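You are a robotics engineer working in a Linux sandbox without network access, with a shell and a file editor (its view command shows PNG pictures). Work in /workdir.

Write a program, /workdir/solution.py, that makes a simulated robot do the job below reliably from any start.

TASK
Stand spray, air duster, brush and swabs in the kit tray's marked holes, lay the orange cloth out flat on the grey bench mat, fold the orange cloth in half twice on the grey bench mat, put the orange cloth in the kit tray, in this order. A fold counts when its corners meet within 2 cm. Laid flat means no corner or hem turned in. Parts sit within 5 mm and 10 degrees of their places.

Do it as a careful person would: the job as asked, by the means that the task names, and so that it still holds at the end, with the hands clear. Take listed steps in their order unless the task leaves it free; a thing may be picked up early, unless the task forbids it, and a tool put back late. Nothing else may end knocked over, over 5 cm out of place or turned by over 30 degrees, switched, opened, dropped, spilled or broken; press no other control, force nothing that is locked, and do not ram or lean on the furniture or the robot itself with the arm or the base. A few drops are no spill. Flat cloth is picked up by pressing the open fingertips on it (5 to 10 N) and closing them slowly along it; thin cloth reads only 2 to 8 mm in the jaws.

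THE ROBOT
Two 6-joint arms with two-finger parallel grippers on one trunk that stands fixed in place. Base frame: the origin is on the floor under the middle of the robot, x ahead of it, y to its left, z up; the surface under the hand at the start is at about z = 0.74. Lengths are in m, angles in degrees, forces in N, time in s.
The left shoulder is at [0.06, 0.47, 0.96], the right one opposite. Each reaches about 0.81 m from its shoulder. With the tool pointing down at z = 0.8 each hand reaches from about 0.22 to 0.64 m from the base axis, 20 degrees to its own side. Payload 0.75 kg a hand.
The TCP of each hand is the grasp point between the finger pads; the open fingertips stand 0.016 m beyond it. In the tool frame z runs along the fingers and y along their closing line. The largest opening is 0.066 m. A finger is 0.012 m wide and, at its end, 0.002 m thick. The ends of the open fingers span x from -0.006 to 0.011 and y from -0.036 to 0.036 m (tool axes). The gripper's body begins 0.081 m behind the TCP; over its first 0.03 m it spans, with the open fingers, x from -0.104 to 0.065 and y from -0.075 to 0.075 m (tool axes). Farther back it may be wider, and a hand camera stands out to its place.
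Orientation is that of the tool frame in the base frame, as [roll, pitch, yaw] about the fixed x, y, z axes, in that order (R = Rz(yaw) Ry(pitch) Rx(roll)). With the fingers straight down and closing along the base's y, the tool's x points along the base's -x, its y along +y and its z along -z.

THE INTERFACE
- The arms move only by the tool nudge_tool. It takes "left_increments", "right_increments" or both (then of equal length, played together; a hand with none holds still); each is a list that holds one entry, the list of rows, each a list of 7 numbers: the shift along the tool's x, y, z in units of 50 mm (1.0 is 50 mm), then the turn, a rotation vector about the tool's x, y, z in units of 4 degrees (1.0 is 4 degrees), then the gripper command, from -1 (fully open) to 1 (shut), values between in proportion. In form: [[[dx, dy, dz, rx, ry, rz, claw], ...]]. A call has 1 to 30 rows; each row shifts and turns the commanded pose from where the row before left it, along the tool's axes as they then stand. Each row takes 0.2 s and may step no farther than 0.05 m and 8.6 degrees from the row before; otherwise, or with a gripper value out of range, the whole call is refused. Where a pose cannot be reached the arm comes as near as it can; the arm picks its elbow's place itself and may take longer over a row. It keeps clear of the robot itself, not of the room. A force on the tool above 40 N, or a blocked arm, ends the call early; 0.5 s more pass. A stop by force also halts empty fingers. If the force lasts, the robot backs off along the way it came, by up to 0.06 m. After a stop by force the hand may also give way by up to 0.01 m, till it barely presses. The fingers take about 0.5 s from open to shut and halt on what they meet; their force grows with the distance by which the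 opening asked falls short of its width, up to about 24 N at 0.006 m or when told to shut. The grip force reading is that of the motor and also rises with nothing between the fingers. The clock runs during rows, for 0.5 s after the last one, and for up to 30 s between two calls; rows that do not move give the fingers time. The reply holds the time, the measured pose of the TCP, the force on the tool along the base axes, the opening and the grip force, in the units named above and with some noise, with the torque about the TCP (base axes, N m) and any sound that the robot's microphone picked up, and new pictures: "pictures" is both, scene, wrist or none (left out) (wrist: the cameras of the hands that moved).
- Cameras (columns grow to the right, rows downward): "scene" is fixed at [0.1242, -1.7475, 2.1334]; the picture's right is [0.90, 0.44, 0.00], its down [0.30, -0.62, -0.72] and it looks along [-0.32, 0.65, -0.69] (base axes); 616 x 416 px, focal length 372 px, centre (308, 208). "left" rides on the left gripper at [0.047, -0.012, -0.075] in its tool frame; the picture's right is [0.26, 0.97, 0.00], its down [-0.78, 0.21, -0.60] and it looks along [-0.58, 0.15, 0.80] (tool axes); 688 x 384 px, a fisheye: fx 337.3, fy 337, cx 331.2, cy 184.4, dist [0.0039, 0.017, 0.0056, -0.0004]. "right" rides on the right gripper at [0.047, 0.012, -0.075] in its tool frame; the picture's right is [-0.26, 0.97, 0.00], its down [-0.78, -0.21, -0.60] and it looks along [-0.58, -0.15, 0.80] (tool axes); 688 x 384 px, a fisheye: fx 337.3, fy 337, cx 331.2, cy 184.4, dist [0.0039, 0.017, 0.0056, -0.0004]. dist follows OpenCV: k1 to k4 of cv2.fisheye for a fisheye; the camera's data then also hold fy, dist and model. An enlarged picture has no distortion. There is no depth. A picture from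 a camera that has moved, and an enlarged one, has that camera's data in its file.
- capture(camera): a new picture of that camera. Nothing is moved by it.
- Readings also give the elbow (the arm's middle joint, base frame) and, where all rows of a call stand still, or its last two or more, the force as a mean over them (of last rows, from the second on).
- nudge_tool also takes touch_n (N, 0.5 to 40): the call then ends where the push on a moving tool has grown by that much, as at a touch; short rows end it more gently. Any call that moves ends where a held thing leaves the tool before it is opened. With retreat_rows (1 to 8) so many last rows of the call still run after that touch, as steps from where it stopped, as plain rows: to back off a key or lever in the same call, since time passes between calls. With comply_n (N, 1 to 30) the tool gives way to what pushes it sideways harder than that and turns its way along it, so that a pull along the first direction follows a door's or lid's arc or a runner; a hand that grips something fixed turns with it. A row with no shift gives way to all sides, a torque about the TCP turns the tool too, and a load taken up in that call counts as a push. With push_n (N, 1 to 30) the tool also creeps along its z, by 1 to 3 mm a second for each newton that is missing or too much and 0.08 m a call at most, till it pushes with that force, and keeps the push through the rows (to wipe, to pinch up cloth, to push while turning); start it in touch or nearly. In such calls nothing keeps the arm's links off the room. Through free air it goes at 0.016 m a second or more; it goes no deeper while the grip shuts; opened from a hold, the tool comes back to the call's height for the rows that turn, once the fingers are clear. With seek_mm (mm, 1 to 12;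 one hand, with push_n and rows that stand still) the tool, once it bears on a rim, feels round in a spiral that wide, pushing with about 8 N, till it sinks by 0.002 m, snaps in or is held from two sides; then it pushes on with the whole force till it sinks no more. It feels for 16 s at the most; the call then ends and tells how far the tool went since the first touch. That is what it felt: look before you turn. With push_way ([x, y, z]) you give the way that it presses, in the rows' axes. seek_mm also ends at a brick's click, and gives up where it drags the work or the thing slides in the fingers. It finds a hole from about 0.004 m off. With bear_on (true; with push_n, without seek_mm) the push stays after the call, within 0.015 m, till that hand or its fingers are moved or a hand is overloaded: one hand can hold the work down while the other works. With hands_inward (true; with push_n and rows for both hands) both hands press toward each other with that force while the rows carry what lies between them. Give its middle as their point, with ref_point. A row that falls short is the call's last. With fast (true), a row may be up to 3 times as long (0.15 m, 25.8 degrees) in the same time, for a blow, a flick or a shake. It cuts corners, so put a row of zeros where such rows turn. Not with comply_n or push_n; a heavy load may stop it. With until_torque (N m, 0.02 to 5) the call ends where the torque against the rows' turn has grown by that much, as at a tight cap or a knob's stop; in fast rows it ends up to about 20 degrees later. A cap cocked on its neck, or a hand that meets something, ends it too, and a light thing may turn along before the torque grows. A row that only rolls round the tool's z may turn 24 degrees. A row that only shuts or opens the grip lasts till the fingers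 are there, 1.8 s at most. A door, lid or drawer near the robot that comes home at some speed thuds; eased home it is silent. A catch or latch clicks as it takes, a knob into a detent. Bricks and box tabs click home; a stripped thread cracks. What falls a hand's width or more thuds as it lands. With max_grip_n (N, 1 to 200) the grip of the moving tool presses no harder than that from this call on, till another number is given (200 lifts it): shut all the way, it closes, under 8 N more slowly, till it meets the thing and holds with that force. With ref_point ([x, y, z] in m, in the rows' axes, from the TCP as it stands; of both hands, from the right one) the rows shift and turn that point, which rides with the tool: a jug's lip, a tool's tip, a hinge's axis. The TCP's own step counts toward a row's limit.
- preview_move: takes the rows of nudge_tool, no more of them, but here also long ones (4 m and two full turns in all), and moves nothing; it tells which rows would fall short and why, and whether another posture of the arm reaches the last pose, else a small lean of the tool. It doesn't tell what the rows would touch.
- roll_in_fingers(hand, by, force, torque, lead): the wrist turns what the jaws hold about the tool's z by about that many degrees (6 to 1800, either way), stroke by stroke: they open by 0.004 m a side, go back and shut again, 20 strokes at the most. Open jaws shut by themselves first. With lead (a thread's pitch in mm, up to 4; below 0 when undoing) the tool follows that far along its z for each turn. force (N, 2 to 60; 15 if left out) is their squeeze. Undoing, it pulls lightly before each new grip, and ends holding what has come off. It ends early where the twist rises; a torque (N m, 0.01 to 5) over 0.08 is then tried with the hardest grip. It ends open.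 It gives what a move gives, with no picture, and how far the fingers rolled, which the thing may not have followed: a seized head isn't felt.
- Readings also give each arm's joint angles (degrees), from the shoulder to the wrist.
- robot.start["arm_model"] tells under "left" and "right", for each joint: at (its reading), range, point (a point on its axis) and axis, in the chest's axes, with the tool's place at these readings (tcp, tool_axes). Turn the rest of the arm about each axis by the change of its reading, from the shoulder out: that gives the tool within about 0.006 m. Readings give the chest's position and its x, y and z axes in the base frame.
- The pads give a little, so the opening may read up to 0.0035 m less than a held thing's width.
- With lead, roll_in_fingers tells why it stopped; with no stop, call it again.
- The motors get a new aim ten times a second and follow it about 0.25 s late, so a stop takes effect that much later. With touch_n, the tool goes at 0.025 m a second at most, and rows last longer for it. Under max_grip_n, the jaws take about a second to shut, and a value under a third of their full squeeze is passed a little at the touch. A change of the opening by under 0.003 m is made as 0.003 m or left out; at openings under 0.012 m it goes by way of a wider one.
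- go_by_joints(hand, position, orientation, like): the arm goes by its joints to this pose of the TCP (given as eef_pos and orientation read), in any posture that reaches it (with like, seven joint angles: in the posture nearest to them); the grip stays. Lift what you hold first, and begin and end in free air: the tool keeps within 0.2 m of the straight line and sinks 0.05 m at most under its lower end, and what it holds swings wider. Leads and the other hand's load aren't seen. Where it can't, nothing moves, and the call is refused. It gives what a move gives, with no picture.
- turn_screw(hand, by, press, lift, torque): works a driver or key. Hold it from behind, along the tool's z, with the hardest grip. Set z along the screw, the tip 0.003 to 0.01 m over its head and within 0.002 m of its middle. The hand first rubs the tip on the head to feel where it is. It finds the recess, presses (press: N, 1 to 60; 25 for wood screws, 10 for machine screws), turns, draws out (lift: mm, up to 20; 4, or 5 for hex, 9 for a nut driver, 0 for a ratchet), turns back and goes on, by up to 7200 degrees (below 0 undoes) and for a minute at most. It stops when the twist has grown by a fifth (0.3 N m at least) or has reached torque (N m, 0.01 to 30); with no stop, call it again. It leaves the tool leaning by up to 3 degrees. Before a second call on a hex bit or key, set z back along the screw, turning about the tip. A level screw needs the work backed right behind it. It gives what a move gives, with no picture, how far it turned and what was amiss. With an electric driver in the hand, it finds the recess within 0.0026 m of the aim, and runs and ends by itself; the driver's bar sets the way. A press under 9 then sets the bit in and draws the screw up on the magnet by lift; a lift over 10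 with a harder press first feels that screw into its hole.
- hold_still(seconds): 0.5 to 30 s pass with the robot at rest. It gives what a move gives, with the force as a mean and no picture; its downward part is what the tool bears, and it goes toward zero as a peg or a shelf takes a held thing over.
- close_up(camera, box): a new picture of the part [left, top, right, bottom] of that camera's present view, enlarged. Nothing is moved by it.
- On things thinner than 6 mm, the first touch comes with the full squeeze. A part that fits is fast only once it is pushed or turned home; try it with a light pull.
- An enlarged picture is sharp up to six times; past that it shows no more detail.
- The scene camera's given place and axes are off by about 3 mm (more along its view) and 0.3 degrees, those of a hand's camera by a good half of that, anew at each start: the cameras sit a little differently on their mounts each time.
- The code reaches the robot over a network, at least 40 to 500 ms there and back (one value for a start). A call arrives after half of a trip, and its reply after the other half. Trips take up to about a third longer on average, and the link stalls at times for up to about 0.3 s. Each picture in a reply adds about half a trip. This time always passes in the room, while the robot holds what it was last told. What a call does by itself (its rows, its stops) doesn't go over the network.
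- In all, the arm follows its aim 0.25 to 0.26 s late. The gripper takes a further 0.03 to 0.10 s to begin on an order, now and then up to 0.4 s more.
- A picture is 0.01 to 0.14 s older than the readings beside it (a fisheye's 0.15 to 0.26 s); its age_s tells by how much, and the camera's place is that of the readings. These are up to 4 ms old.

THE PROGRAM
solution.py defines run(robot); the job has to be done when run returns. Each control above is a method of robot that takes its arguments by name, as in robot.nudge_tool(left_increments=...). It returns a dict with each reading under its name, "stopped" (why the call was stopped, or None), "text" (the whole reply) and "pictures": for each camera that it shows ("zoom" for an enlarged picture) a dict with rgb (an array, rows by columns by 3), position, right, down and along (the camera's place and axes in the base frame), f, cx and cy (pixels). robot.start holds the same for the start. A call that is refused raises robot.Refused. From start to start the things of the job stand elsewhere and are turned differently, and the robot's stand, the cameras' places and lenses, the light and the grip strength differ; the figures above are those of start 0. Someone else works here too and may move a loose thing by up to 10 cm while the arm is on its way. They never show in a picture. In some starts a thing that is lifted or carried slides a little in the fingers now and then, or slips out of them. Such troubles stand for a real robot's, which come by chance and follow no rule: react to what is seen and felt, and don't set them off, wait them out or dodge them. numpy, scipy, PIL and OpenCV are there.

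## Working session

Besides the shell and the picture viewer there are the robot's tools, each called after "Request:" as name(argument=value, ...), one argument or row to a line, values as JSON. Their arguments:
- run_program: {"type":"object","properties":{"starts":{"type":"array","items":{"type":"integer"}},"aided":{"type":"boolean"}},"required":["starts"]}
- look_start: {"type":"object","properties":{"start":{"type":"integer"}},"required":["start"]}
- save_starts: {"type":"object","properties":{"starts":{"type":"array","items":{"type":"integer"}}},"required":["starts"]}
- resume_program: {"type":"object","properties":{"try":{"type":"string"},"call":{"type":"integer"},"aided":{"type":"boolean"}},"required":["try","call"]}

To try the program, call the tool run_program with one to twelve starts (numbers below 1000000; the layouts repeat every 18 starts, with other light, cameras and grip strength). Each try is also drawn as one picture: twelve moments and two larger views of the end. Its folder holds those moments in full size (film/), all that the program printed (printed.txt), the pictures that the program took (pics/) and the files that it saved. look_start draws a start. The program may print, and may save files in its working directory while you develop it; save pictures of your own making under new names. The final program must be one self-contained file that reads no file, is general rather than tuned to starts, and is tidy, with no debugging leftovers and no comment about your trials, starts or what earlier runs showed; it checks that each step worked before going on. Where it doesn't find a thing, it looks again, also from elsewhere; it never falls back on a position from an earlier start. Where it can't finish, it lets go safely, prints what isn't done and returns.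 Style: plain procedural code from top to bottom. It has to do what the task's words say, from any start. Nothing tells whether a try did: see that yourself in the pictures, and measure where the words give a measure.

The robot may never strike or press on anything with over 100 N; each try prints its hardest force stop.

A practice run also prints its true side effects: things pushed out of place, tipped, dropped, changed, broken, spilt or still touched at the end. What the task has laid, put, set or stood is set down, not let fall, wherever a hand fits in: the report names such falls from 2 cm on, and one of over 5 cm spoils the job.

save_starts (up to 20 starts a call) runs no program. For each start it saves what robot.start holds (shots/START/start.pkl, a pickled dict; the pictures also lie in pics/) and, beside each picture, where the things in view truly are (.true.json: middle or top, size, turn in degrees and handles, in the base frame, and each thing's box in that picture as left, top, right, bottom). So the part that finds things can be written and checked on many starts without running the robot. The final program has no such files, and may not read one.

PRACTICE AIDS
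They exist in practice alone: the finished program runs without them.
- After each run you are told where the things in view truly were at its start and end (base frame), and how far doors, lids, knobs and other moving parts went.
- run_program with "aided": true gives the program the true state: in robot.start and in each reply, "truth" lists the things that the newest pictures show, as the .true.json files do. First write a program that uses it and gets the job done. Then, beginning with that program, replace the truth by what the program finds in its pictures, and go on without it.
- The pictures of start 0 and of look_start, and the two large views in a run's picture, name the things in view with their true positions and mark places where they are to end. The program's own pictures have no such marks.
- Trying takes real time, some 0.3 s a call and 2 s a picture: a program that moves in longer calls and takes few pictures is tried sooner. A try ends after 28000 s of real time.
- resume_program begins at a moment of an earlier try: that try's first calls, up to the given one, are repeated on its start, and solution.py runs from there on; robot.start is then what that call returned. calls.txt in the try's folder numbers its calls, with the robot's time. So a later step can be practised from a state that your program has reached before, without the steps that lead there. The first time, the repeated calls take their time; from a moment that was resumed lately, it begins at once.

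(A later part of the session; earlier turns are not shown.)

Request:
run_program(
  starts=[1,2,3,4,5,7,8,9],
  aided=true,
)

```text
start 1: the program ran to its end; ended at 292 s after 270 calls; force stops 0; side effects: none; picture: runs/014_start1/film.png
truly, at the start (base frame, m): screen spray bottle middle [0.314, 0.157, 0.795], turned 107.0 degrees; air duster can middle [0.245, 0.18, 0.802], turned -127.0 degrees; keyboard brush middle [0.448, 0.263, 0.788], turned -86.0 degrees; swab tube middle [0.531, 0.11, 0.783], turned 111.0 degrees; orange cloth middle [0.376, -0.032, 0.763], its own corners [[0.288, 0.024, 0.752], [0.365, -0.059, 0.742], [0.334, -0.094, 0.794], [0.448, 0.08, 0.743]], 27% lying open; grey bench mat top [0.484, -0.048, 0.74], turned -90.0 degrees; kit tray top [0.315, -0.29, 0.744], turned -90.0 degrees; kit tray middle [0.355, -0.29, 0.757], turned -90.0 degrees
truly, at the end (base frame, m): screen spray bottle middle [0.471, -0.212, 0.799], turned 85.0 degrees; air duster can middle [0.472, -0.27, 0.806], turned -171.0 degrees; keyboard brush middle [0.471, -0.323, 0.792], turned -179.0 degrees; swab tube middle [0.472, -0.369, 0.787], turned 27.0 degrees; orange cloth middle [0.376, -0.032, 0.763], its own corners [[0.288, 0.024, 0.752], [0.365, -0.059, 0.742], [0.334, -0.094, 0.794], [0.448, 0.08, 0.743]], 27% lying open; grey bench mat top [0.484, -0.048, 0.74], turned -90.0 degrees; kit tray top [0.315, -0.29, 0.744], turned -90.0 degrees; kit tray middle [0.355, -0.29, 0.757], turned -90.0 degrees; key cap middle [0.315, -0.527, 0.757], turned -90.0 degrees; key cap middle [0.355, -0.527, 0.757], turned -90.0 degrees; key cap middle [0.275, -0.527, 0.757], turned 0.0 degrees; key cap middle [0.395, -0.527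, 0.757], turned -90.0 degrees; key cap middle [0.435, -0.527, 0.757], turned -90.0 degrees; key cap middle [0.315, -0.565, 0.757], turned -90.0 degrees; key cap middle [0.355, -0.565, 0.757], turned 0.0 degrees; key cap middle [0.275, -0.565, 0.757], turned -90.0 degrees

start 2: the program ran to its end; ended at 202 s after 173 calls; force stops 0; side effects: none; picture: runs/014_start2/film.png
truly, at the start (base frame, m): screen spray bottle middle [0.261, 0.141, 0.795], turned -70.0 degrees; air duster can middle [0.38, 0.087, 0.802], turned -111.0 degrees; keyboard brush middle [0.254, 0.094, 0.788], turned -100.0 degrees; swab tube middle [0.447, 0.199, 0.783], turned 81.0 degrees; orange cloth middle [0.44, -0.045, 0.759], its own corners [[0.348, -0.002, 0.768], [0.431, -0.07, 0.743], [0.466, -0.198, 0.763], [0.496, 0.08, 0.743]], 35% lying open; grey bench mat top [0.484, -0.098, 0.74], turned -90.0 degrees; kit tray top [0.315, -0.34, 0.744], turned -90.0 degrees; kit tray middle [0.355, -0.34, 0.757], turned -90.0 degrees
truly, at the end (base frame, m): screen spray bottle middle [0.472, -0.262, 0.799], turned -67.0 degrees; air duster can middle [0.472, -0.318, 0.806], turned -95.0 degrees; keyboard brush middle [0.47, -0.371, 0.792], turned -140.0 degrees; swab tube middle [0.471, -0.421, 0.787], turned 124.0 degrees; orange cloth middle [0.44, -0.045, 0.759], its own corners [[0.348, -0.002, 0.768], [0.431, -0.07, 0.743], [0.466, -0.198, 0.763], [0.496, 0.08, 0.743]], 35% lying open; grey bench mat top [0.484, -0.098, 0.74], turned -90.0 degrees; kit tray top [0.315, -0.34, 0.744], turned -90.0 degrees; kit tray middle [0.355, -0.34, 0.757], turned -90.0 degrees; key cap middle [0.315, -0.577, 0.757], turned -90.0 degrees; key cap middle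 [0.355, -0.577, 0.757], turned -90.0 degrees; key cap middle [0.275, -0.577, 0.757], turned 0.0 degrees; key cap middle [0.395, -0.577, 0.757], turned -90.0 degrees; key cap middle [0.435, -0.577, 0.757], turned -90.0 degrees; key cap middle [0.315, -0.615, 0.757], turned -90.0 degrees; key cap middle [0.355, -0.615, 0.757], turned 0.0 degrees; key cap middle [0.275, -0.615, 0.757], turned -90.0 degrees

start 3: the program ran to its end; ended at 253 s after 212 calls; force stops 0; side effects: none; picture: runs/014_start3/film.png
truly, at the start (base frame, m): screen spray bottle middle [0.25, 0.086, 0.795], turned -34.0 degrees; air duster can middle [0.247, 0.177, 0.802], turned -113.0 degrees; keyboard brush middle [0.245, 0.243, 0.788], turned -92.0 degrees; swab tube middle [0.631, 0.269, 0.783], turned -39.0 degrees; orange cloth middle [0.429, 0.0, 0.76], its own corners [[0.332, 0.03, 0.766], [0.433, -0.022, 0.743], [0.466, -0.143, 0.743], [0.5, 0.121, 0.743]], 32% lying open; grey bench mat top [0.534, -0.048, 0.74], turned -90.0 degrees; kit tray top [0.365, -0.29, 0.744], turned -90.0 degrees; kit tray middle [0.405, -0.29, 0.757], turned -90.0 degrees; key cap middle [0.365, -0.527, 0.757], turned -90.0 degrees; key cap middle [0.405, -0.527, 0.757], turned -90.0 degrees; key cap middle [0.325, -0.527, 0.757], turned 0.0 degrees; key cap middle [0.445, -0.527, 0.757], turned -90.0 degrees
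truly, at the end (base frame, m): screen spray bottle middle [0.523, -0.212, 0.799], turned -93.0 degrees; air duster can middle [0.52, -0.269, 0.806], turned -158.0 degrees; keyboard brush middle [0.521, -0.323, 0.792], turned -151.0 degrees; swab tube middle [0.523, -0.372, 0.787], turned -99.0 degrees; orange cloth middle [0.429, 0.0, 0.76], its own corners [[0.332, 0.03, 0.766], [0.433, -0.022, 0.743], [0.466, -0.143, 0.743], [0.5, 0.121, 0.743]], 32% lying open; grey bench mat top [0.534, -0.048, 0.74], turned -90.0 degrees; kit tray top [0.365, -0.29, 0.744], turned -90.0 degrees; kit tray middle [0.405, -0.29, 0.757], turned -90.0 degrees; key cap middle [0.325, -0.527, 0.757], turned 0.0 degrees; key cap middle [0.365, -0.527, 0.757], turned -90.0 degrees; key cap middle [0.405, -0.527, 0.757], turned -90.0 degrees; key cap middle [0.445, -0.527, 0.757], turned -90.0 degrees; key cap middle [0.325, -0.565, 0.757], turned -90.0 degrees; key cap middle [0.365, -0.565, 0.757], turned -90.0 degrees; key cap middle [0.405, -0.565, 0.757], turned 0.0 degrees; key cap middle [0.485, -0.527, 0.757], turned -90.0 degrees

start 4: the program ran to its end; ended at 209 s after 180 calls; force stops 0; side effects: none; picture: runs/014_start4/film.png
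truly, at the start (base frame, m): screen spray bottle middle [0.259, 0.098, 0.795], turned 136.0 degrees; air duster can middle [0.602, 0.207, 0.802], turned -110.0 degrees; keyboard brush middle [0.29, 0.163, 0.788], turned -58.0 degrees; swab tube middle [0.378, 0.142, 0.783], turned -144.0 degrees; orange cloth middle [0.449, -0.031, 0.759], its own corners [[0.348, 0.009, 0.767], [0.433, -0.053, 0.743], [0.527, -0.183, 0.748], [0.535, 0.1, 0.745]], 38% lying open; grey bench mat top [0.484, -0.048, 0.74], turned -90.0 degrees; kit tray top [0.315, -0.29, 0.744], turned -90.0 degrees; kit tray middle [0.355, -0.29, 0.757], turned -90.0 degrees
truly, at the end (base frame, m): screen spray bottle middle [0.473, -0.211, 0.799], turned 98.0 degrees; air duster can middle [0.471, -0.267, 0.806], turned -105.0 degrees; keyboard brush middle [0.471, -0.323, 0.792], turned -67.0 degrees; swab tube middle [0.471, -0.371, 0.787], turned -132.0 degrees; orange cloth middle [0.449, -0.031, 0.759], its own corners [[0.348, 0.009, 0.767], [0.433, -0.053, 0.743], [0.527, -0.183, 0.748], [0.535, 0.1, 0.745]], 38% lying open; grey bench mat top [0.484, -0.048, 0.74], turned -90.0 degrees; kit tray top [0.315, -0.29, 0.744], turned -90.0 degrees; kit tray middle [0.355, -0.29, 0.757], turned -90.0 degrees; key cap middle [0.315, -0.527, 0.757], turned -90.0 degrees; key cap middle [0.355, -0.527, 0.757], turned -90.0 degrees; key cap middle [0.275, -0.527, 0.757], turned 0.0 degrees; key cap middle [0.395, -0.527, 0.757], turned -90.0 degrees; key cap middle [0.435, -0.527, 0.757], turned -90.0 degrees; key cap middle [0.315, -0.565, 0.757], turned -90.0 degrees; key cap middle [0.355, -0.565, 0.757], turned 0.0 degrees; key cap middle [0.275, -0.565, 0.757], turned -90.0 degrees

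start 5: the program ran to its end; ended at 301 s after 305 calls; force stops 0; side effects: none; picture: runs/014_start5/film.png
truly, at the start (base frame, m): screen spray bottle middle [0.263, 0.243, 0.795], turned 3.0 degrees; air duster can middle [0.406, 0.273, 0.802], turned 51.0 degrees; keyboard brush middle [0.341, 0.184, 0.788], turned -61.0 degrees; swab tube middle [0.375, 0.339, 0.783], turned 74.0 degrees; orange cloth middle [0.377, 0.043, 0.76], its own corners [[0.286, 0.101, 0.75], [0.356, 0.019, 0.742], [0.391, -0.102, 0.743], [0.456, 0.156, 0.743]], 34% lying open; grey bench mat top [0.484, 0.002, 0.74], turned -90.0 degrees; kit tray top [0.315, -0.24, 0.744], turned -90.0 degrees; kit tray middle [0.355, -0.24, 0.757], turned -90.0 degrees
truly, at the end (base frame, m): screen spray bottle middle [0.472, -0.163, 0.799], turned -71.0 degrees; air duster can middle [0.47, -0.218, 0.806], turned -26.0 degrees; keyboard brush middle [0.47, -0.273, 0.792], turned -38.0 degrees; swab tube middle [0.472, -0.319, 0.787], turned 21.0 degrees; orange cloth middle [0.377, 0.043, 0.76], its own corners [[0.286, 0.101, 0.75], [0.356, 0.019, 0.742], [0.391, -0.102, 0.743], [0.456, 0.156, 0.743]], 34% lying open; grey bench mat top [0.484, 0.002, 0.74], turned -90.0 degrees; kit tray top [0.315, -0.24, 0.744], turned -90.0 degrees; kit tray middle [0.355, -0.24, 0.757], turned -90.0 degrees; key cap middle [0.315, -0.477, 0.757], turned -90.0 degrees; key cap middle [0.355, -0.477, 0.757], turned -90.0 degrees; key cap middle [0.275, -0.477, 0.757], turned 0.0 degrees; key cap middle [0.395, -0.477, 0.757], turned -90.0 degrees; key cap middle [0.435, -0.477, 0.757], turned -90.0 degrees; key cap middle [0.315, -0.515, 0.757], turned -90.0 degrees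; key cap middle [0.355, -0.515, 0.757], turned 0.0 degrees; key cap middle [0.275, -0.515, 0.757], turned -90.0 degrees

start 7: the program ran to its end; ended at 290 s after 225 calls; force stops 0; side effects: none; picture: runs/014_start7/film.png
truly, at the start (base frame, m): screen spray bottle middle [0.363, 0.187, 0.795], turned -124.0 degrees; air duster can middle [0.335, 0.271, 0.802], turned -105.0 degrees; keyboard brush middle [0.296, 0.125, 0.788], turned -62.0 degrees; swab tube middle [0.485, 0.272, 0.783], turned -114.0 degrees; orange cloth middle [0.461, -0.021, 0.76], its own corners [[0.362, -0.011, 0.766], [0.455, -0.037, 0.743], [0.509, -0.158, 0.743], [0.508, 0.126, 0.743]], 35% lying open; grey bench mat top [0.584, -0.048, 0.74], turned -90.0 degrees; kit tray top [0.415, -0.29, 0.744], turned -90.0 degrees; kit tray middle [0.455, -0.29, 0.757], turned -90.0 degrees
truly, at the end (base frame, m): screen spray bottle middle [0.571, -0.211, 0.799], turned -149.0 degrees; air duster can middle [0.57, -0.267, 0.806], turned 155.0 degrees; keyboard brush middle [0.572, -0.322, 0.792], turned -55.0 degrees; swab tube middle [0.571, -0.37, 0.787], turned -76.0 degrees; orange cloth middle [0.461, -0.021, 0.76], its own corners [[0.362, -0.011, 0.766], [0.455, -0.037, 0.743], [0.509, -0.158, 0.743], [0.508, 0.126, 0.743]], 35% lying open; grey bench mat top [0.584, -0.048, 0.74], turned -90.0 degrees; kit tray top [0.415, -0.29, 0.744], turned -90.0 degrees; kit tray middle [0.455, -0.29, 0.757], turned -90.0 degrees; key cap middle [0.375, -0.527, 0.757], turned 0.0 degrees; key cap middle [0.415, -0.527, 0.757], turned -90.0 degrees; key cap middle [0.455, -0.527, 0.757], turned -90.0 degrees; key cap middle [0.375, -0.565, 0.757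], turned -90.0 degrees; key cap middle [0.415, -0.565, 0.757], turned -90.0 degrees; key cap middle [0.495, -0.527, 0.757], turned -90.0 degrees; key cap middle [0.455, -0.565, 0.757], turned 0.0 degrees; key cap middle [0.375, -0.603, 0.757], turned -90.0 degrees

start 8: the program ran to its end; ended at 311 s after 197 calls; force stops 0; side effects: none; picture: runs/014_start8/film.png
truly, at the start (base frame, m): screen spray bottle middle [0.246, 0.083, 0.795], turned 43.0 degrees; air duster can middle [0.408, 0.184, 0.802], turned 43.0 degrees; keyboard brush middle [0.332, 0.132, 0.788], turned -88.0 degrees; swab tube middle [0.271, 0.254, 0.783], turned 1.0 degrees; orange cloth middle [0.367, -0.063, 0.763], its own corners [[0.271, -0.049, 0.761], [0.366, -0.084, 0.743], [0.464, -0.183, 0.773], [0.426, 0.061, 0.743]], 34% lying open; grey bench mat top [0.484, -0.098, 0.74], turned -90.0 degrees; kit tray top [0.315, -0.34, 0.744], turned -90.0 degrees; kit tray middle [0.355, -0.34, 0.757], turned -90.0 degrees; key cap middle [0.355, -0.577, 0.757], turned -90.0 degrees; key cap middle [0.395, -0.577, 0.757], turned -90.0 degrees; key cap middle [0.315, -0.577, 0.757], turned -90.0 degrees
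truly, at the end (base frame, m): screen spray bottle middle [0.472, -0.262, 0.799], turned -14.0 degrees; air duster can middle [0.472, -0.317, 0.806], turned -69.0 degrees; keyboard brush middle [0.471, -0.373, 0.792], turned -79.0 degrees; swab tube middle [0.472, -0.42, 0.787], turned -28.0 degrees; orange cloth middle [0.367, -0.063, 0.763], its own corners [[0.271, -0.049, 0.761], [0.366, -0.084, 0.743], [0.464, -0.183, 0.773], [0.426, 0.061, 0.743]], 34% lying open; grey bench mat top [0.484, -0.098, 0.74], turned -90.0 degrees; kit tray top [0.315, -0.34, 0.744], turned -90.0 degrees; kit tray middle [0.355, -0.34, 0.757], turned -90.0 degrees; key cap middle [0.315, -0.577, 0.757], turned -90.0 degrees; key cap middle [0.355, -0.577, 0.757], turned -90.0 degrees; key cap middle [0.275, -0.577, 0.757], turned 0.0 degrees; key cap middle [0.395, -0.577, 0.757], turned -90.0 degrees; key cap middle [0.435, -0.577, 0.757], turned -90.0 degrees; key cap middle [0.315, -0.615, 0.757], turned -90.0 degrees; key cap middle [0.355, -0.615, 0.757], turned 0.0 degrees; key cap middle [0.275, -0.615, 0.757], turned -90.0 degrees

start 9: the program ran to its end; ended at 217 s after 184 calls; force stops 0; side effects: kit swabs is still touched; picture: runs/014_start9/film.png
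truly, at the start (base frame, m): screen spray bottle middle [0.466, 0.182, 0.795], turned -77.0 degrees; air duster can middle [0.426, 0.121, 0.802], turned -93.0 degrees; keyboard brush middle [0.298, 0.14, 0.788], turned -81.0 degrees; swab tube middle [0.715, 0.263, 0.783], turned -104.0 degrees; orange cloth middle [0.527, -0.023, 0.759], its own corners [[0.425, -0.002, 0.769], [0.529, -0.041, 0.743], [0.587, -0.159, 0.743], [0.575, 0.112, 0.743]], 35% lying open; grey bench mat top [0.584, -0.048, 0.74], turned -90.0 degrees; kit tray top [0.415, -0.29, 0.744], turned -90.0 degrees; kit tray middle [0.455, -0.29, 0.757], turned -90.0 degrees
truly, at the end (base frame, m): screen spray bottle middle [0.572, -0.212, 0.799], turned 1.0 degrees; air duster can middle [0.571, -0.268, 0.806], turned -58.0 degrees; keyboard brush middle [0.571, -0.323, 0.792], turned -75.0 degrees; swab tube middle [0.304, 0.018, 0.753], turned -122.0 degrees; orange cloth middle [0.527, -0.023, 0.759], its own corners [[0.425, -0.002, 0.769], [0.529, -0.041, 0.743], [0.587, -0.159, 0.743], [0.575, 0.112, 0.743]], 35% lying open; grey bench mat top [0.584, -0.048, 0.74], turned -90.0 degrees; kit tray top [0.415, -0.29, 0.744], turned -90.0 degrees; kit tray middle [0.455, -0.29, 0.757], turned -90.0 degrees; key cap middle [0.415, -0.527, 0.757], turned -90.0 degrees; key cap middle [0.375, -0.527, 0.757], turned 0.0 degrees; key cap middle [0.455, -0.527, 0.757], turned -90.0 degrees; key cap middle [0.495, -0.527, 0.757], turned -90.0 degrees; key cap middle [0.415, -0.565, 0.757], turned -90.0 degrees; key cap middle [0.375, -0.565, 0.757], turned -90.0 degrees; key cap middle [0.535, -0.527, 0.757], turned -90.0 degrees; key cap middle [0.455, -0.565, 0.757], turned 0.0 degrees
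FAILED there is no free place on the mat for the swabs
```

```bash
cd /workdir && wc -l src/*.py dev/*.py && ls runs | tail -30
```

```text
    23 dev/an1.py
    17 dev/an10.py
    25 dev/an11.py
    32 dev/an12.py
    32 dev/an13.py
    19 dev/an14.py
    18 dev/an15.py
     6 dev/an16.py
    11 dev/an17.py
    26 dev/an18.py
    61 dev/an2.py
    14 dev/an3.py
    88 dev/an4.py
    42 dev/an5.py
    81 dev/an6.py
    31 dev/an7.py
    22 dev/an8.py
    36 dev/an9.py
    63 dev/base0.py
    12 dev/build.py
    89 dev/devtools.py
    11 dev/e1.py
    16 dev/e2.py
    46 dev/e3.py
    23 dev/e4.py
    10 dev/e5.py
    22 dev/e6.py
    57 dev/e7.py
    75 dev/edges.py
    45 dev/ex.py
    36 dev/geo.py
    10 dev/lg.py
  1422 dev/lib.py
    18 dev/looks.py
    16 dev/mont.py
    30 dev/off.py
    18 dev/t_cal.py
  2603 totalwc: 'src/*.py': No such file or directory
```

```bash
cd /workdir && cat src/p10_base.py src/p20_move.py
```

```text
cat: src/p10_base.py: No such file or directory
cat: src/p20_move.py: No such file or directory
```

```bash
cd /workdir && ls . dev dev/src runs | head -150; cat dev/build.py; wc -l dev/src/*.py
```

```text
.:
dev
pics
runs
shots
solution.py
start0

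dev:
an1.py
an10.py
an11.py
an12.py
an13.py
an14.py
an15.py
an16.py
an17.py
an18.py
an2.py
an3.py
an4.py
an5.py
an6.py
an7.py
an8.py
an9.py
ba.pkl
ba2.pkl
base0.py
build.py
cache
devtools.py
e1.py
e2.py
e3.py
e4.py
e5.py
e6.py
e7.py
edges.py
ex.py
fit6.pkl
geo.py
lg.py
lib.py
looks.py
m.png
m2.png
mont.py
off.py
scenes0.png
scenes1.png
src
t_cal.py
wr0.png
x0.pkl
x15.pkl
x6.pkl

dev/src:
p10_base.py
p20_move.py
p30_look.py
p35_survey.py
p40_things.py
p45_room.py
p50_items.py

runs:
002_start8
003_start0
004_start0
004_start15
004_start6
005_start10
006_start1
006_start10
006_start11
006_start12
006_start13
006_start2
006_start3
006_start4
006_start5
006_start7
006_start8
006_start9
007_start10
007_start3
008_start10
008_start28
008_start46
008_start64
009_start13
010_start1
010_start2
010_start3
010_start4
011_start1
011_start2
011_start3
011_start4
012_start1
012_start2
012_start3
012_start4
013_start1
013_start2
013_start4
013_start9
014_start1
014_start2
014_start3
014_start4
014_start5
014_start7
014_start8
014_start9
import sys, glob, os
# build.py out [final] extra_files...
out=sys.argv[1]; final='final' in sys.argv
extra=[a for a in sys.argv[2:] if a!='final']
txt=''.join(open(f).read() for f in sorted(glob.glob('/workdir/dev/src/p*.py')))
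if final:
    txt=''.join(l for l in txt.splitlines(True) if '#DEV' not in l).rstrip()+'\n'
else:
    txt+=open('/workdir/dev/devtools.py').read()
txt+=''.join('\n'+open(f).read() for f in extra)
compile(txt,out,'exec')
open(out,'w').write(txt)
  182 dev/src/p10_base.py
  118 dev/src/p20_move.py
  350 dev/src/p30_look.py
   34 dev/src/p35_survey.py
  162 dev/src/p40_things.py
  137 dev/src/p45_room.py
  350 dev/src/p50_items.py
 1333 total
```

```bash
cd /workdir && cat dev/src/p10_base.py dev/src/p20_move.py
```

```text
"""Stands four cleaning things in the kit tray, spreads the cloth, folds it twice and stows it.

The arms' readings are first calibrated against the mat's edges and the tray's holes; all
places below are in that corrected base frame.
"""
from itertools import combinations, product
from types import SimpleNamespace as Bag

import cv2
import numpy as np
from scipy.ndimage import gaussian_filter1d
from scipy.optimize import least_squares
from scipy.spatial.transform import Rotation

# ---------------------------------------------------------------- dimensions (m)

HANDS = ("left", "right")
SIDE = {"left": 1, "right": -1}
OTHER = {"left": "right", "right": "left"}
SHOULDER = {hand: np.array([0.06, 0.47 * SIDE[hand], 0.96]) for hand in HANDS}
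UPPER_ARM, FOREARM, HAND_LENGTH = 0.3059, 0.300, 0.1997
JOINT_RANGE = np.array([(-175, 175), (-182, -8.8), (-9, 166), (-175, 175), (-105, 126), (-175, 175)])
TIP = 0.016
OPEN = 0.066
UP = np.array([0.0, 0.0, 1.0])
DOWN = np.diag([-1.0, 1.0, -1.0])

TABLE = 0.74
MAT_HALF = (0.3411, 0.3718)
TRAY_HALF = (0.155, 0.111)
RACK_TOP = TABLE + 0.0344
RACK_X = (0.072, 0.1517)
RACK_HALF_WIDTH = 0.1075
TRAY_FLOOR = TABLE + 0.004
HOLE_X = 0.1163
HOLES = {"spray": (0.0787, 0.0161), "air duster": (0.0228, 0.0196),
         "brush": (-0.0314, 0.0095), "swabs": (-0.0795, 0.0130)}
PLATFORM_FRONT, PLATFORM_TOP = 0.185, 0.848

# Each item is a cylinder with a coloured band and a cap; its colour goes up to "dyed", and it is
# gripped at "grip" over its foot.
ITEMS = {"spray": Bag(radius=0.0153, band=(0.0135, 0.0689), dyed=0.068, cap=0.009, height=0.110, grip=0.060),
         "air duster": Bag(radius=0.0188, band=(0.0055, 0.0912), dyed=0.091, cap=0.012, height=0.124, grip=0.074),
         "brush": Bag(radius=0.0088, band=(0.0005, 0.0649), dyed=0.064, cap=0.009, height=0.097, grip=0.059),
         "swabs": Bag(radius=0.0122, band=(0.007, 0.0649), dyed=0.086, cap=0.013, height=0.086, grip=0.074)}

# Colours: direction in the plane of blueness and greenness, how narrow it is, and the least strength.
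COLOURS = {"spray": (-1, 2.5, 0.15), "air duster": (200, 4.0, 0.15), "brush": (88, 2.0, 0.33),
           "swabs": (287, 2.0, 0.11), "cloth": (177, 2.2, 0.22)}

# Spread of an arm's reading errors: six joint zeros, the shift and lean of its foot, and the
# shift and turn of its camera on the mount.
ERROR_SPREAD = np.r_[np.radians([0.8, 0.8, 0.8, 3, 3, 3]), [0.012] * 3, [0.006] * 2,
                     [0.0018] * 3, [0.003] * 3]
JOINT_PLAY = np.radians(0.07)

world = Bag()


class Failed(Exception):
    """A step of the job can't be done."""


# ---------------------------------------------------------------- geometry

def unit(vector):
    vector = np.asarray(vector, float)
    return vector / np.maximum(np.linalg.norm(vector, axis=-1, keepdims=True), 1e-12)


def norm(vector):
    return np.linalg.norm(vector, axis=-1)


def turn(rotation_vector):
    return cv2.Rodrigues(np.array(rotation_vector, float))[0]


def turn_between(first, second):
    """Rotation vector, in base axes, that takes one orientation to the other."""
    return Rotation.from_matrix(second @ first.T).as_rotvec()


def heading(degrees):
    return np.array([np.cos(np.radians(degrees)), np.sin(np.radians(degrees)), 0.0])


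def bearing(vector):
    return np.degrees(np.arctan2(vector[1], vector[0]))


def at_height(point, z):
    return np.array([point[0], point[1], z])


def tool(yaw=0.0, pitch=0.0, roll=0.0):
    """Fingers down, the camera looking toward yaw; pitch swings the tips that way, roll to its left."""
    return Rotation.from_euler("xyz", [roll, -pitch, yaw], degrees=True).as_matrix() @ DOWN


def tool_angles(hand, axes):
    """Yaw, pitch and roll of the tool, the yaw within the range of the hand's wrist."""
    roll, pitch, yaw = Rotation.from_matrix(axes @ DOWN).as_euler("xyz", degrees=True)
    middle = -45 * SIDE[hand]
    return np.array([(yaw - middle + 180) % 360 - 180 + middle, -pitch, roll])


def between(hand, first, second, shares):
    """Poses on the straight way from one pose to another."""
    start, end = tool_angles(hand, first[1]), tool_angles(hand, second[1])
    return [(first[0] + share * (second[0] - first[0]), tool(*(start + share * (end - start)))) for share in shares]


def to_base(frame, points):
    """Points given in a frame (x, y, turn about the vertical), in base coordinates."""
    return np.asarray(points, float) @ turn(UP * frame[2]).T + [frame[0], frame[1], 0]


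def to_frame(frame, points):
    return (np.asarray(points, float) - [frame[0], frame[1], 0]) @ turn(UP * frame[2])


# ---------------------------------------------------------------- the arms' kinematics

def posture(hand, position, axes):
    """Joint angles, joint axes and points on them that bring the tool to a pose, elbow up."""
    shoulder = SHOULDER[hand]
    wrist = position - HAND_LENGTH * axes[:, 2]
    span = wrist - shoulder
    reach = norm(span)
    out = unit(at_height(span, 0))
    across = np.array([-out[1], out[0], 0])
    bend = (UPPER_ARM ** 2 + reach ** 2 - FOREARM ** 2) / (2 * UPPER_ARM * reach)
    rise = np.arctan2(span[2], span @ out) + np.arccos(np.clip(bend, -1, 1))
    elbow = shoulder + UPPER_ARM * (np.cos(rise) * out + np.sin(rise) * UP)
    forearm = unit(wrist - elbow)
    hinge = unit(np.cross(forearm, axes[:, 2]))
    angles = np.degrees([
        np.arctan2(out[1], out[0]), -rise, rise - np.arctan2(forearm[2], forearm @ out),
        np.arctan2(np.cross(across, hinge) @ forearm, across @ hinge),
        np.arccos(np.clip(forearm @ axes[:, 2], -1, 1)),
        np.arctan2(np.cross(hinge, axes[:, 1]) @ axes[:, 2], hinge @ axes[:, 1])])
    return Bag(angles=angles, reach=reach, elbow=elbow, wrist=wrist,
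               axes=np.array([UP, across, across, forearm, hinge, axes[:, 2]]),
               points=np.array([shoulder, shoulder, elbow, wrist, wrist, wrist]))


def correction(hand, arm, play=0.0):
    """Rotation and shift that take what is read in a posture to where it truly is."""
    error = world.error[hand]
    rotation = turn([error[9], error[10], 0])
    shift = SHOULDER[hand] - rotation @ SHOULDER[hand] + error[6:9]
    for axis, point, angle in zip(arm.axes, arm.points, error[:6] + play):
        step = turn(axis * angle)
        shift = shift + rotation @ (point - step @ point)
        rotation = rotation @ step
    return rotation, shift


def true_pose(hand, position, axes):
    rotation, shift = correction(hand, posture(hand, position, axes))
    return rotation @ position + shift, rotation @ axes


def motor_pose(hand, position, axes):
    """The pose to ask for so that the tool truly gets to this one."""
    asked = position, axes
    for _ in range(3):
        rotation, shift = correction(hand, posture(hand, *asked))
        asked = rotation.T @ (position - shift), rotation.T @ axes
    return asked


def ease(hand, position, axes):
    """How far a pose is from the arm's limits, in degrees of joint travel; below 0 it is out of reach."""
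    arm = posture(hand, np.asarray(position, float), axes)
    if arm.reach > UPPER_ARM + FOREARM:
        return -20 - 1000 * (arm.reach - UPPER_ARM - FOREARM)
    room = np.minimum(arm.angles - JOINT_RANGE[:, 0], JOINT_RANGE[:, 1] - arm.angles)
    return min(room[1], (room[[0, 3, 4, 5]] - 6).min(), (arm.angles[2] - 20) / 2, arm.angles[4] - 15)


# ---------------------------------------------------------------- moving

def reading(hand):
    axes = Rotation.from_euler("xyz", world.reply[hand + "_orientation"], degrees=True).as_matrix()
    return np.array(world.reply[hand + "_eef_pos"], float), axes


def pose(hand):
    return true_pose(hand, *reading(hand))


def opening(hand):
    return world.reply[hand + "_width"]


def force(hand):
    return np.array(world.reply.get(hand + "_mean force", world.reply[hand + "_wrist_force"]), float)


def claw(width):
    return float(np.clip(1 - 2 * width / OPEN, -1, 1))


def send(rows, **options):
    """Plays rows of (position, axes, opening) in motor terms. Returns why it stopped, or None."""
    for first in range(0, len(next(iter(rows.values()))), 30):
        increments = {}
        for hand, poses in rows.items():
            steps = []
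            for position, axes, width in poses[first:first + 30]:
                last_position, last_axes = world.command[hand]
                shift = last_axes.T @ (position - last_position) / 0.05
                twist = Rotation.from_matrix(last_axes.T @ axes).as_rotvec(degrees=True) / 4
                steps.append([*map(float, shift), *map(float, twist), claw(width)])
                world.command[hand], world.jaws[hand] = (position, axes), width
            increments[hand + "_increments"] = [steps]
        world.reply = world.robot.nudge_tool(**increments, **options)
        stopped = world.reply["stopped"]
        if stopped or "out of reach" in world.reply["text"]:
            for hand in rows:
                world.command[hand] = reading(hand)
                if not stopped:
                    recommand(hand, *reading(hand))
            return stopped or "out of reach"
    return None


def recommand(hand, position, axes):
    """Makes the commanded pose known again by asking for a pose close by as a whole."""
    try:
        world.reply = world.robot.go_by_joints(
            hand=hand, position=position.tolist(), like=list(world.reply[hand + "_joint angles"]),
            orientation=Rotation.from_matrix(axes).as_euler("xyz", degrees=True).tolist())
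        world.command[hand] = reading(hand) if world.reply["stopped"] else (position, axes)
    except world.robot.Refused:
        world.command[hand] = reading(hand)


def move(paths, step=0.035, rest=0, **options):
    """Takes one hand or both through lists of true poses, leg by leg together, in straight lines."""
    rows = {hand: [] for hand in paths}
    last = dict(world.command)
    for leg in range(max(len(path) for path in paths.values())):
        goals = {hand: path[min(leg, len(path) - 1)] for hand, path in paths.items()}
        goals = {hand: motor_pose(hand, np.asarray(goal[0], float), goal[1]) for hand, goal in goals.items()}
        count = 1
        for hand, goal in goals.items():
            yaw, pitch, roll = abs(tool_angles(hand, goal[1]) - tool_angles(hand, last[hand][1]))
            count = max(count, int(np.ceil(norm(goal[0] - last[hand][0]) / step)),
                        int(np.ceil((np.hypot(yaw, pitch) + roll) / min(8.0, 3 + 150 * step))))
        for hand, goal in goals.items():
            rows[hand] += [(*row, world.jaws[hand])
                           for row in between(hand, last[hand], goal, np.arange(1, count + 1) / count)]
        last.update(goals)
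    return send({hand: poses + poses[-1:] * rest for hand, poses in rows.items()}, **options)


def settle(goals, within=0.001, tries=4):
    """Takes up the joints' friction until the hands are at their goals."""
    for _ in range(tries):
        rows = {}
        for hand, (position, axes) in goals.items():
            wanted, now = motor_pose(hand, np.asarray(position, float), axes), reading(hand)
            shift, twist = wanted[0] - now[0], turn_between(now[1], wanted[1])
            if norm(shift) > within or norm(twist) > 10 * within:
                shift *= min(1, 0.02 / norm(shift))
                twist *= min(1, 0.05 / max(norm(twist), 1e-9))
                position, axes = world.command[hand]
                rows[hand] = [(position + shift, turn(twist) @ axes, world.jaws[hand])]
        if not rows or send(rows):
            return


def press(hand, newtons, widths, **options):
    """Presses straight down while the jaws go through these openings. Call rise() afterwards."""
    down = [float(part) for part in pose(hand)[1].T @ -UP]
    stopped = send({hand: [(*world.command[hand], width) for width in widths]}, push_n=newtons, push_way=down, **options)
    if not stopped:
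        world.command[hand] = reading(hand)[0] - 0.002 * newtons * UP, world.command[hand][1]
    return stopped


def rise(hand, goal, step=0.015):
    """Moves off after pressing, which leaves the commanded pose unknown, and makes it known again."""
    stopped = move({hand: [goal]}, step)
    position, axes = motor_pose(hand, *goal)
    if not stopped and norm(position - reading(hand)[0]) < 0.04:
        recommand(hand, position, axes)
    return stopped


def set_jaws(widths, rows=1, rest=0, **options):
    """Opens or shuts the jaws of one hand or both over some rows."""
    return send({hand: [(*world.command[hand], value) for value in
                        [*np.linspace(world.jaws[hand], width, rows + 1)[1:], *[width] * rest]]
                 for hand, width in widths.items()}, **options)
```

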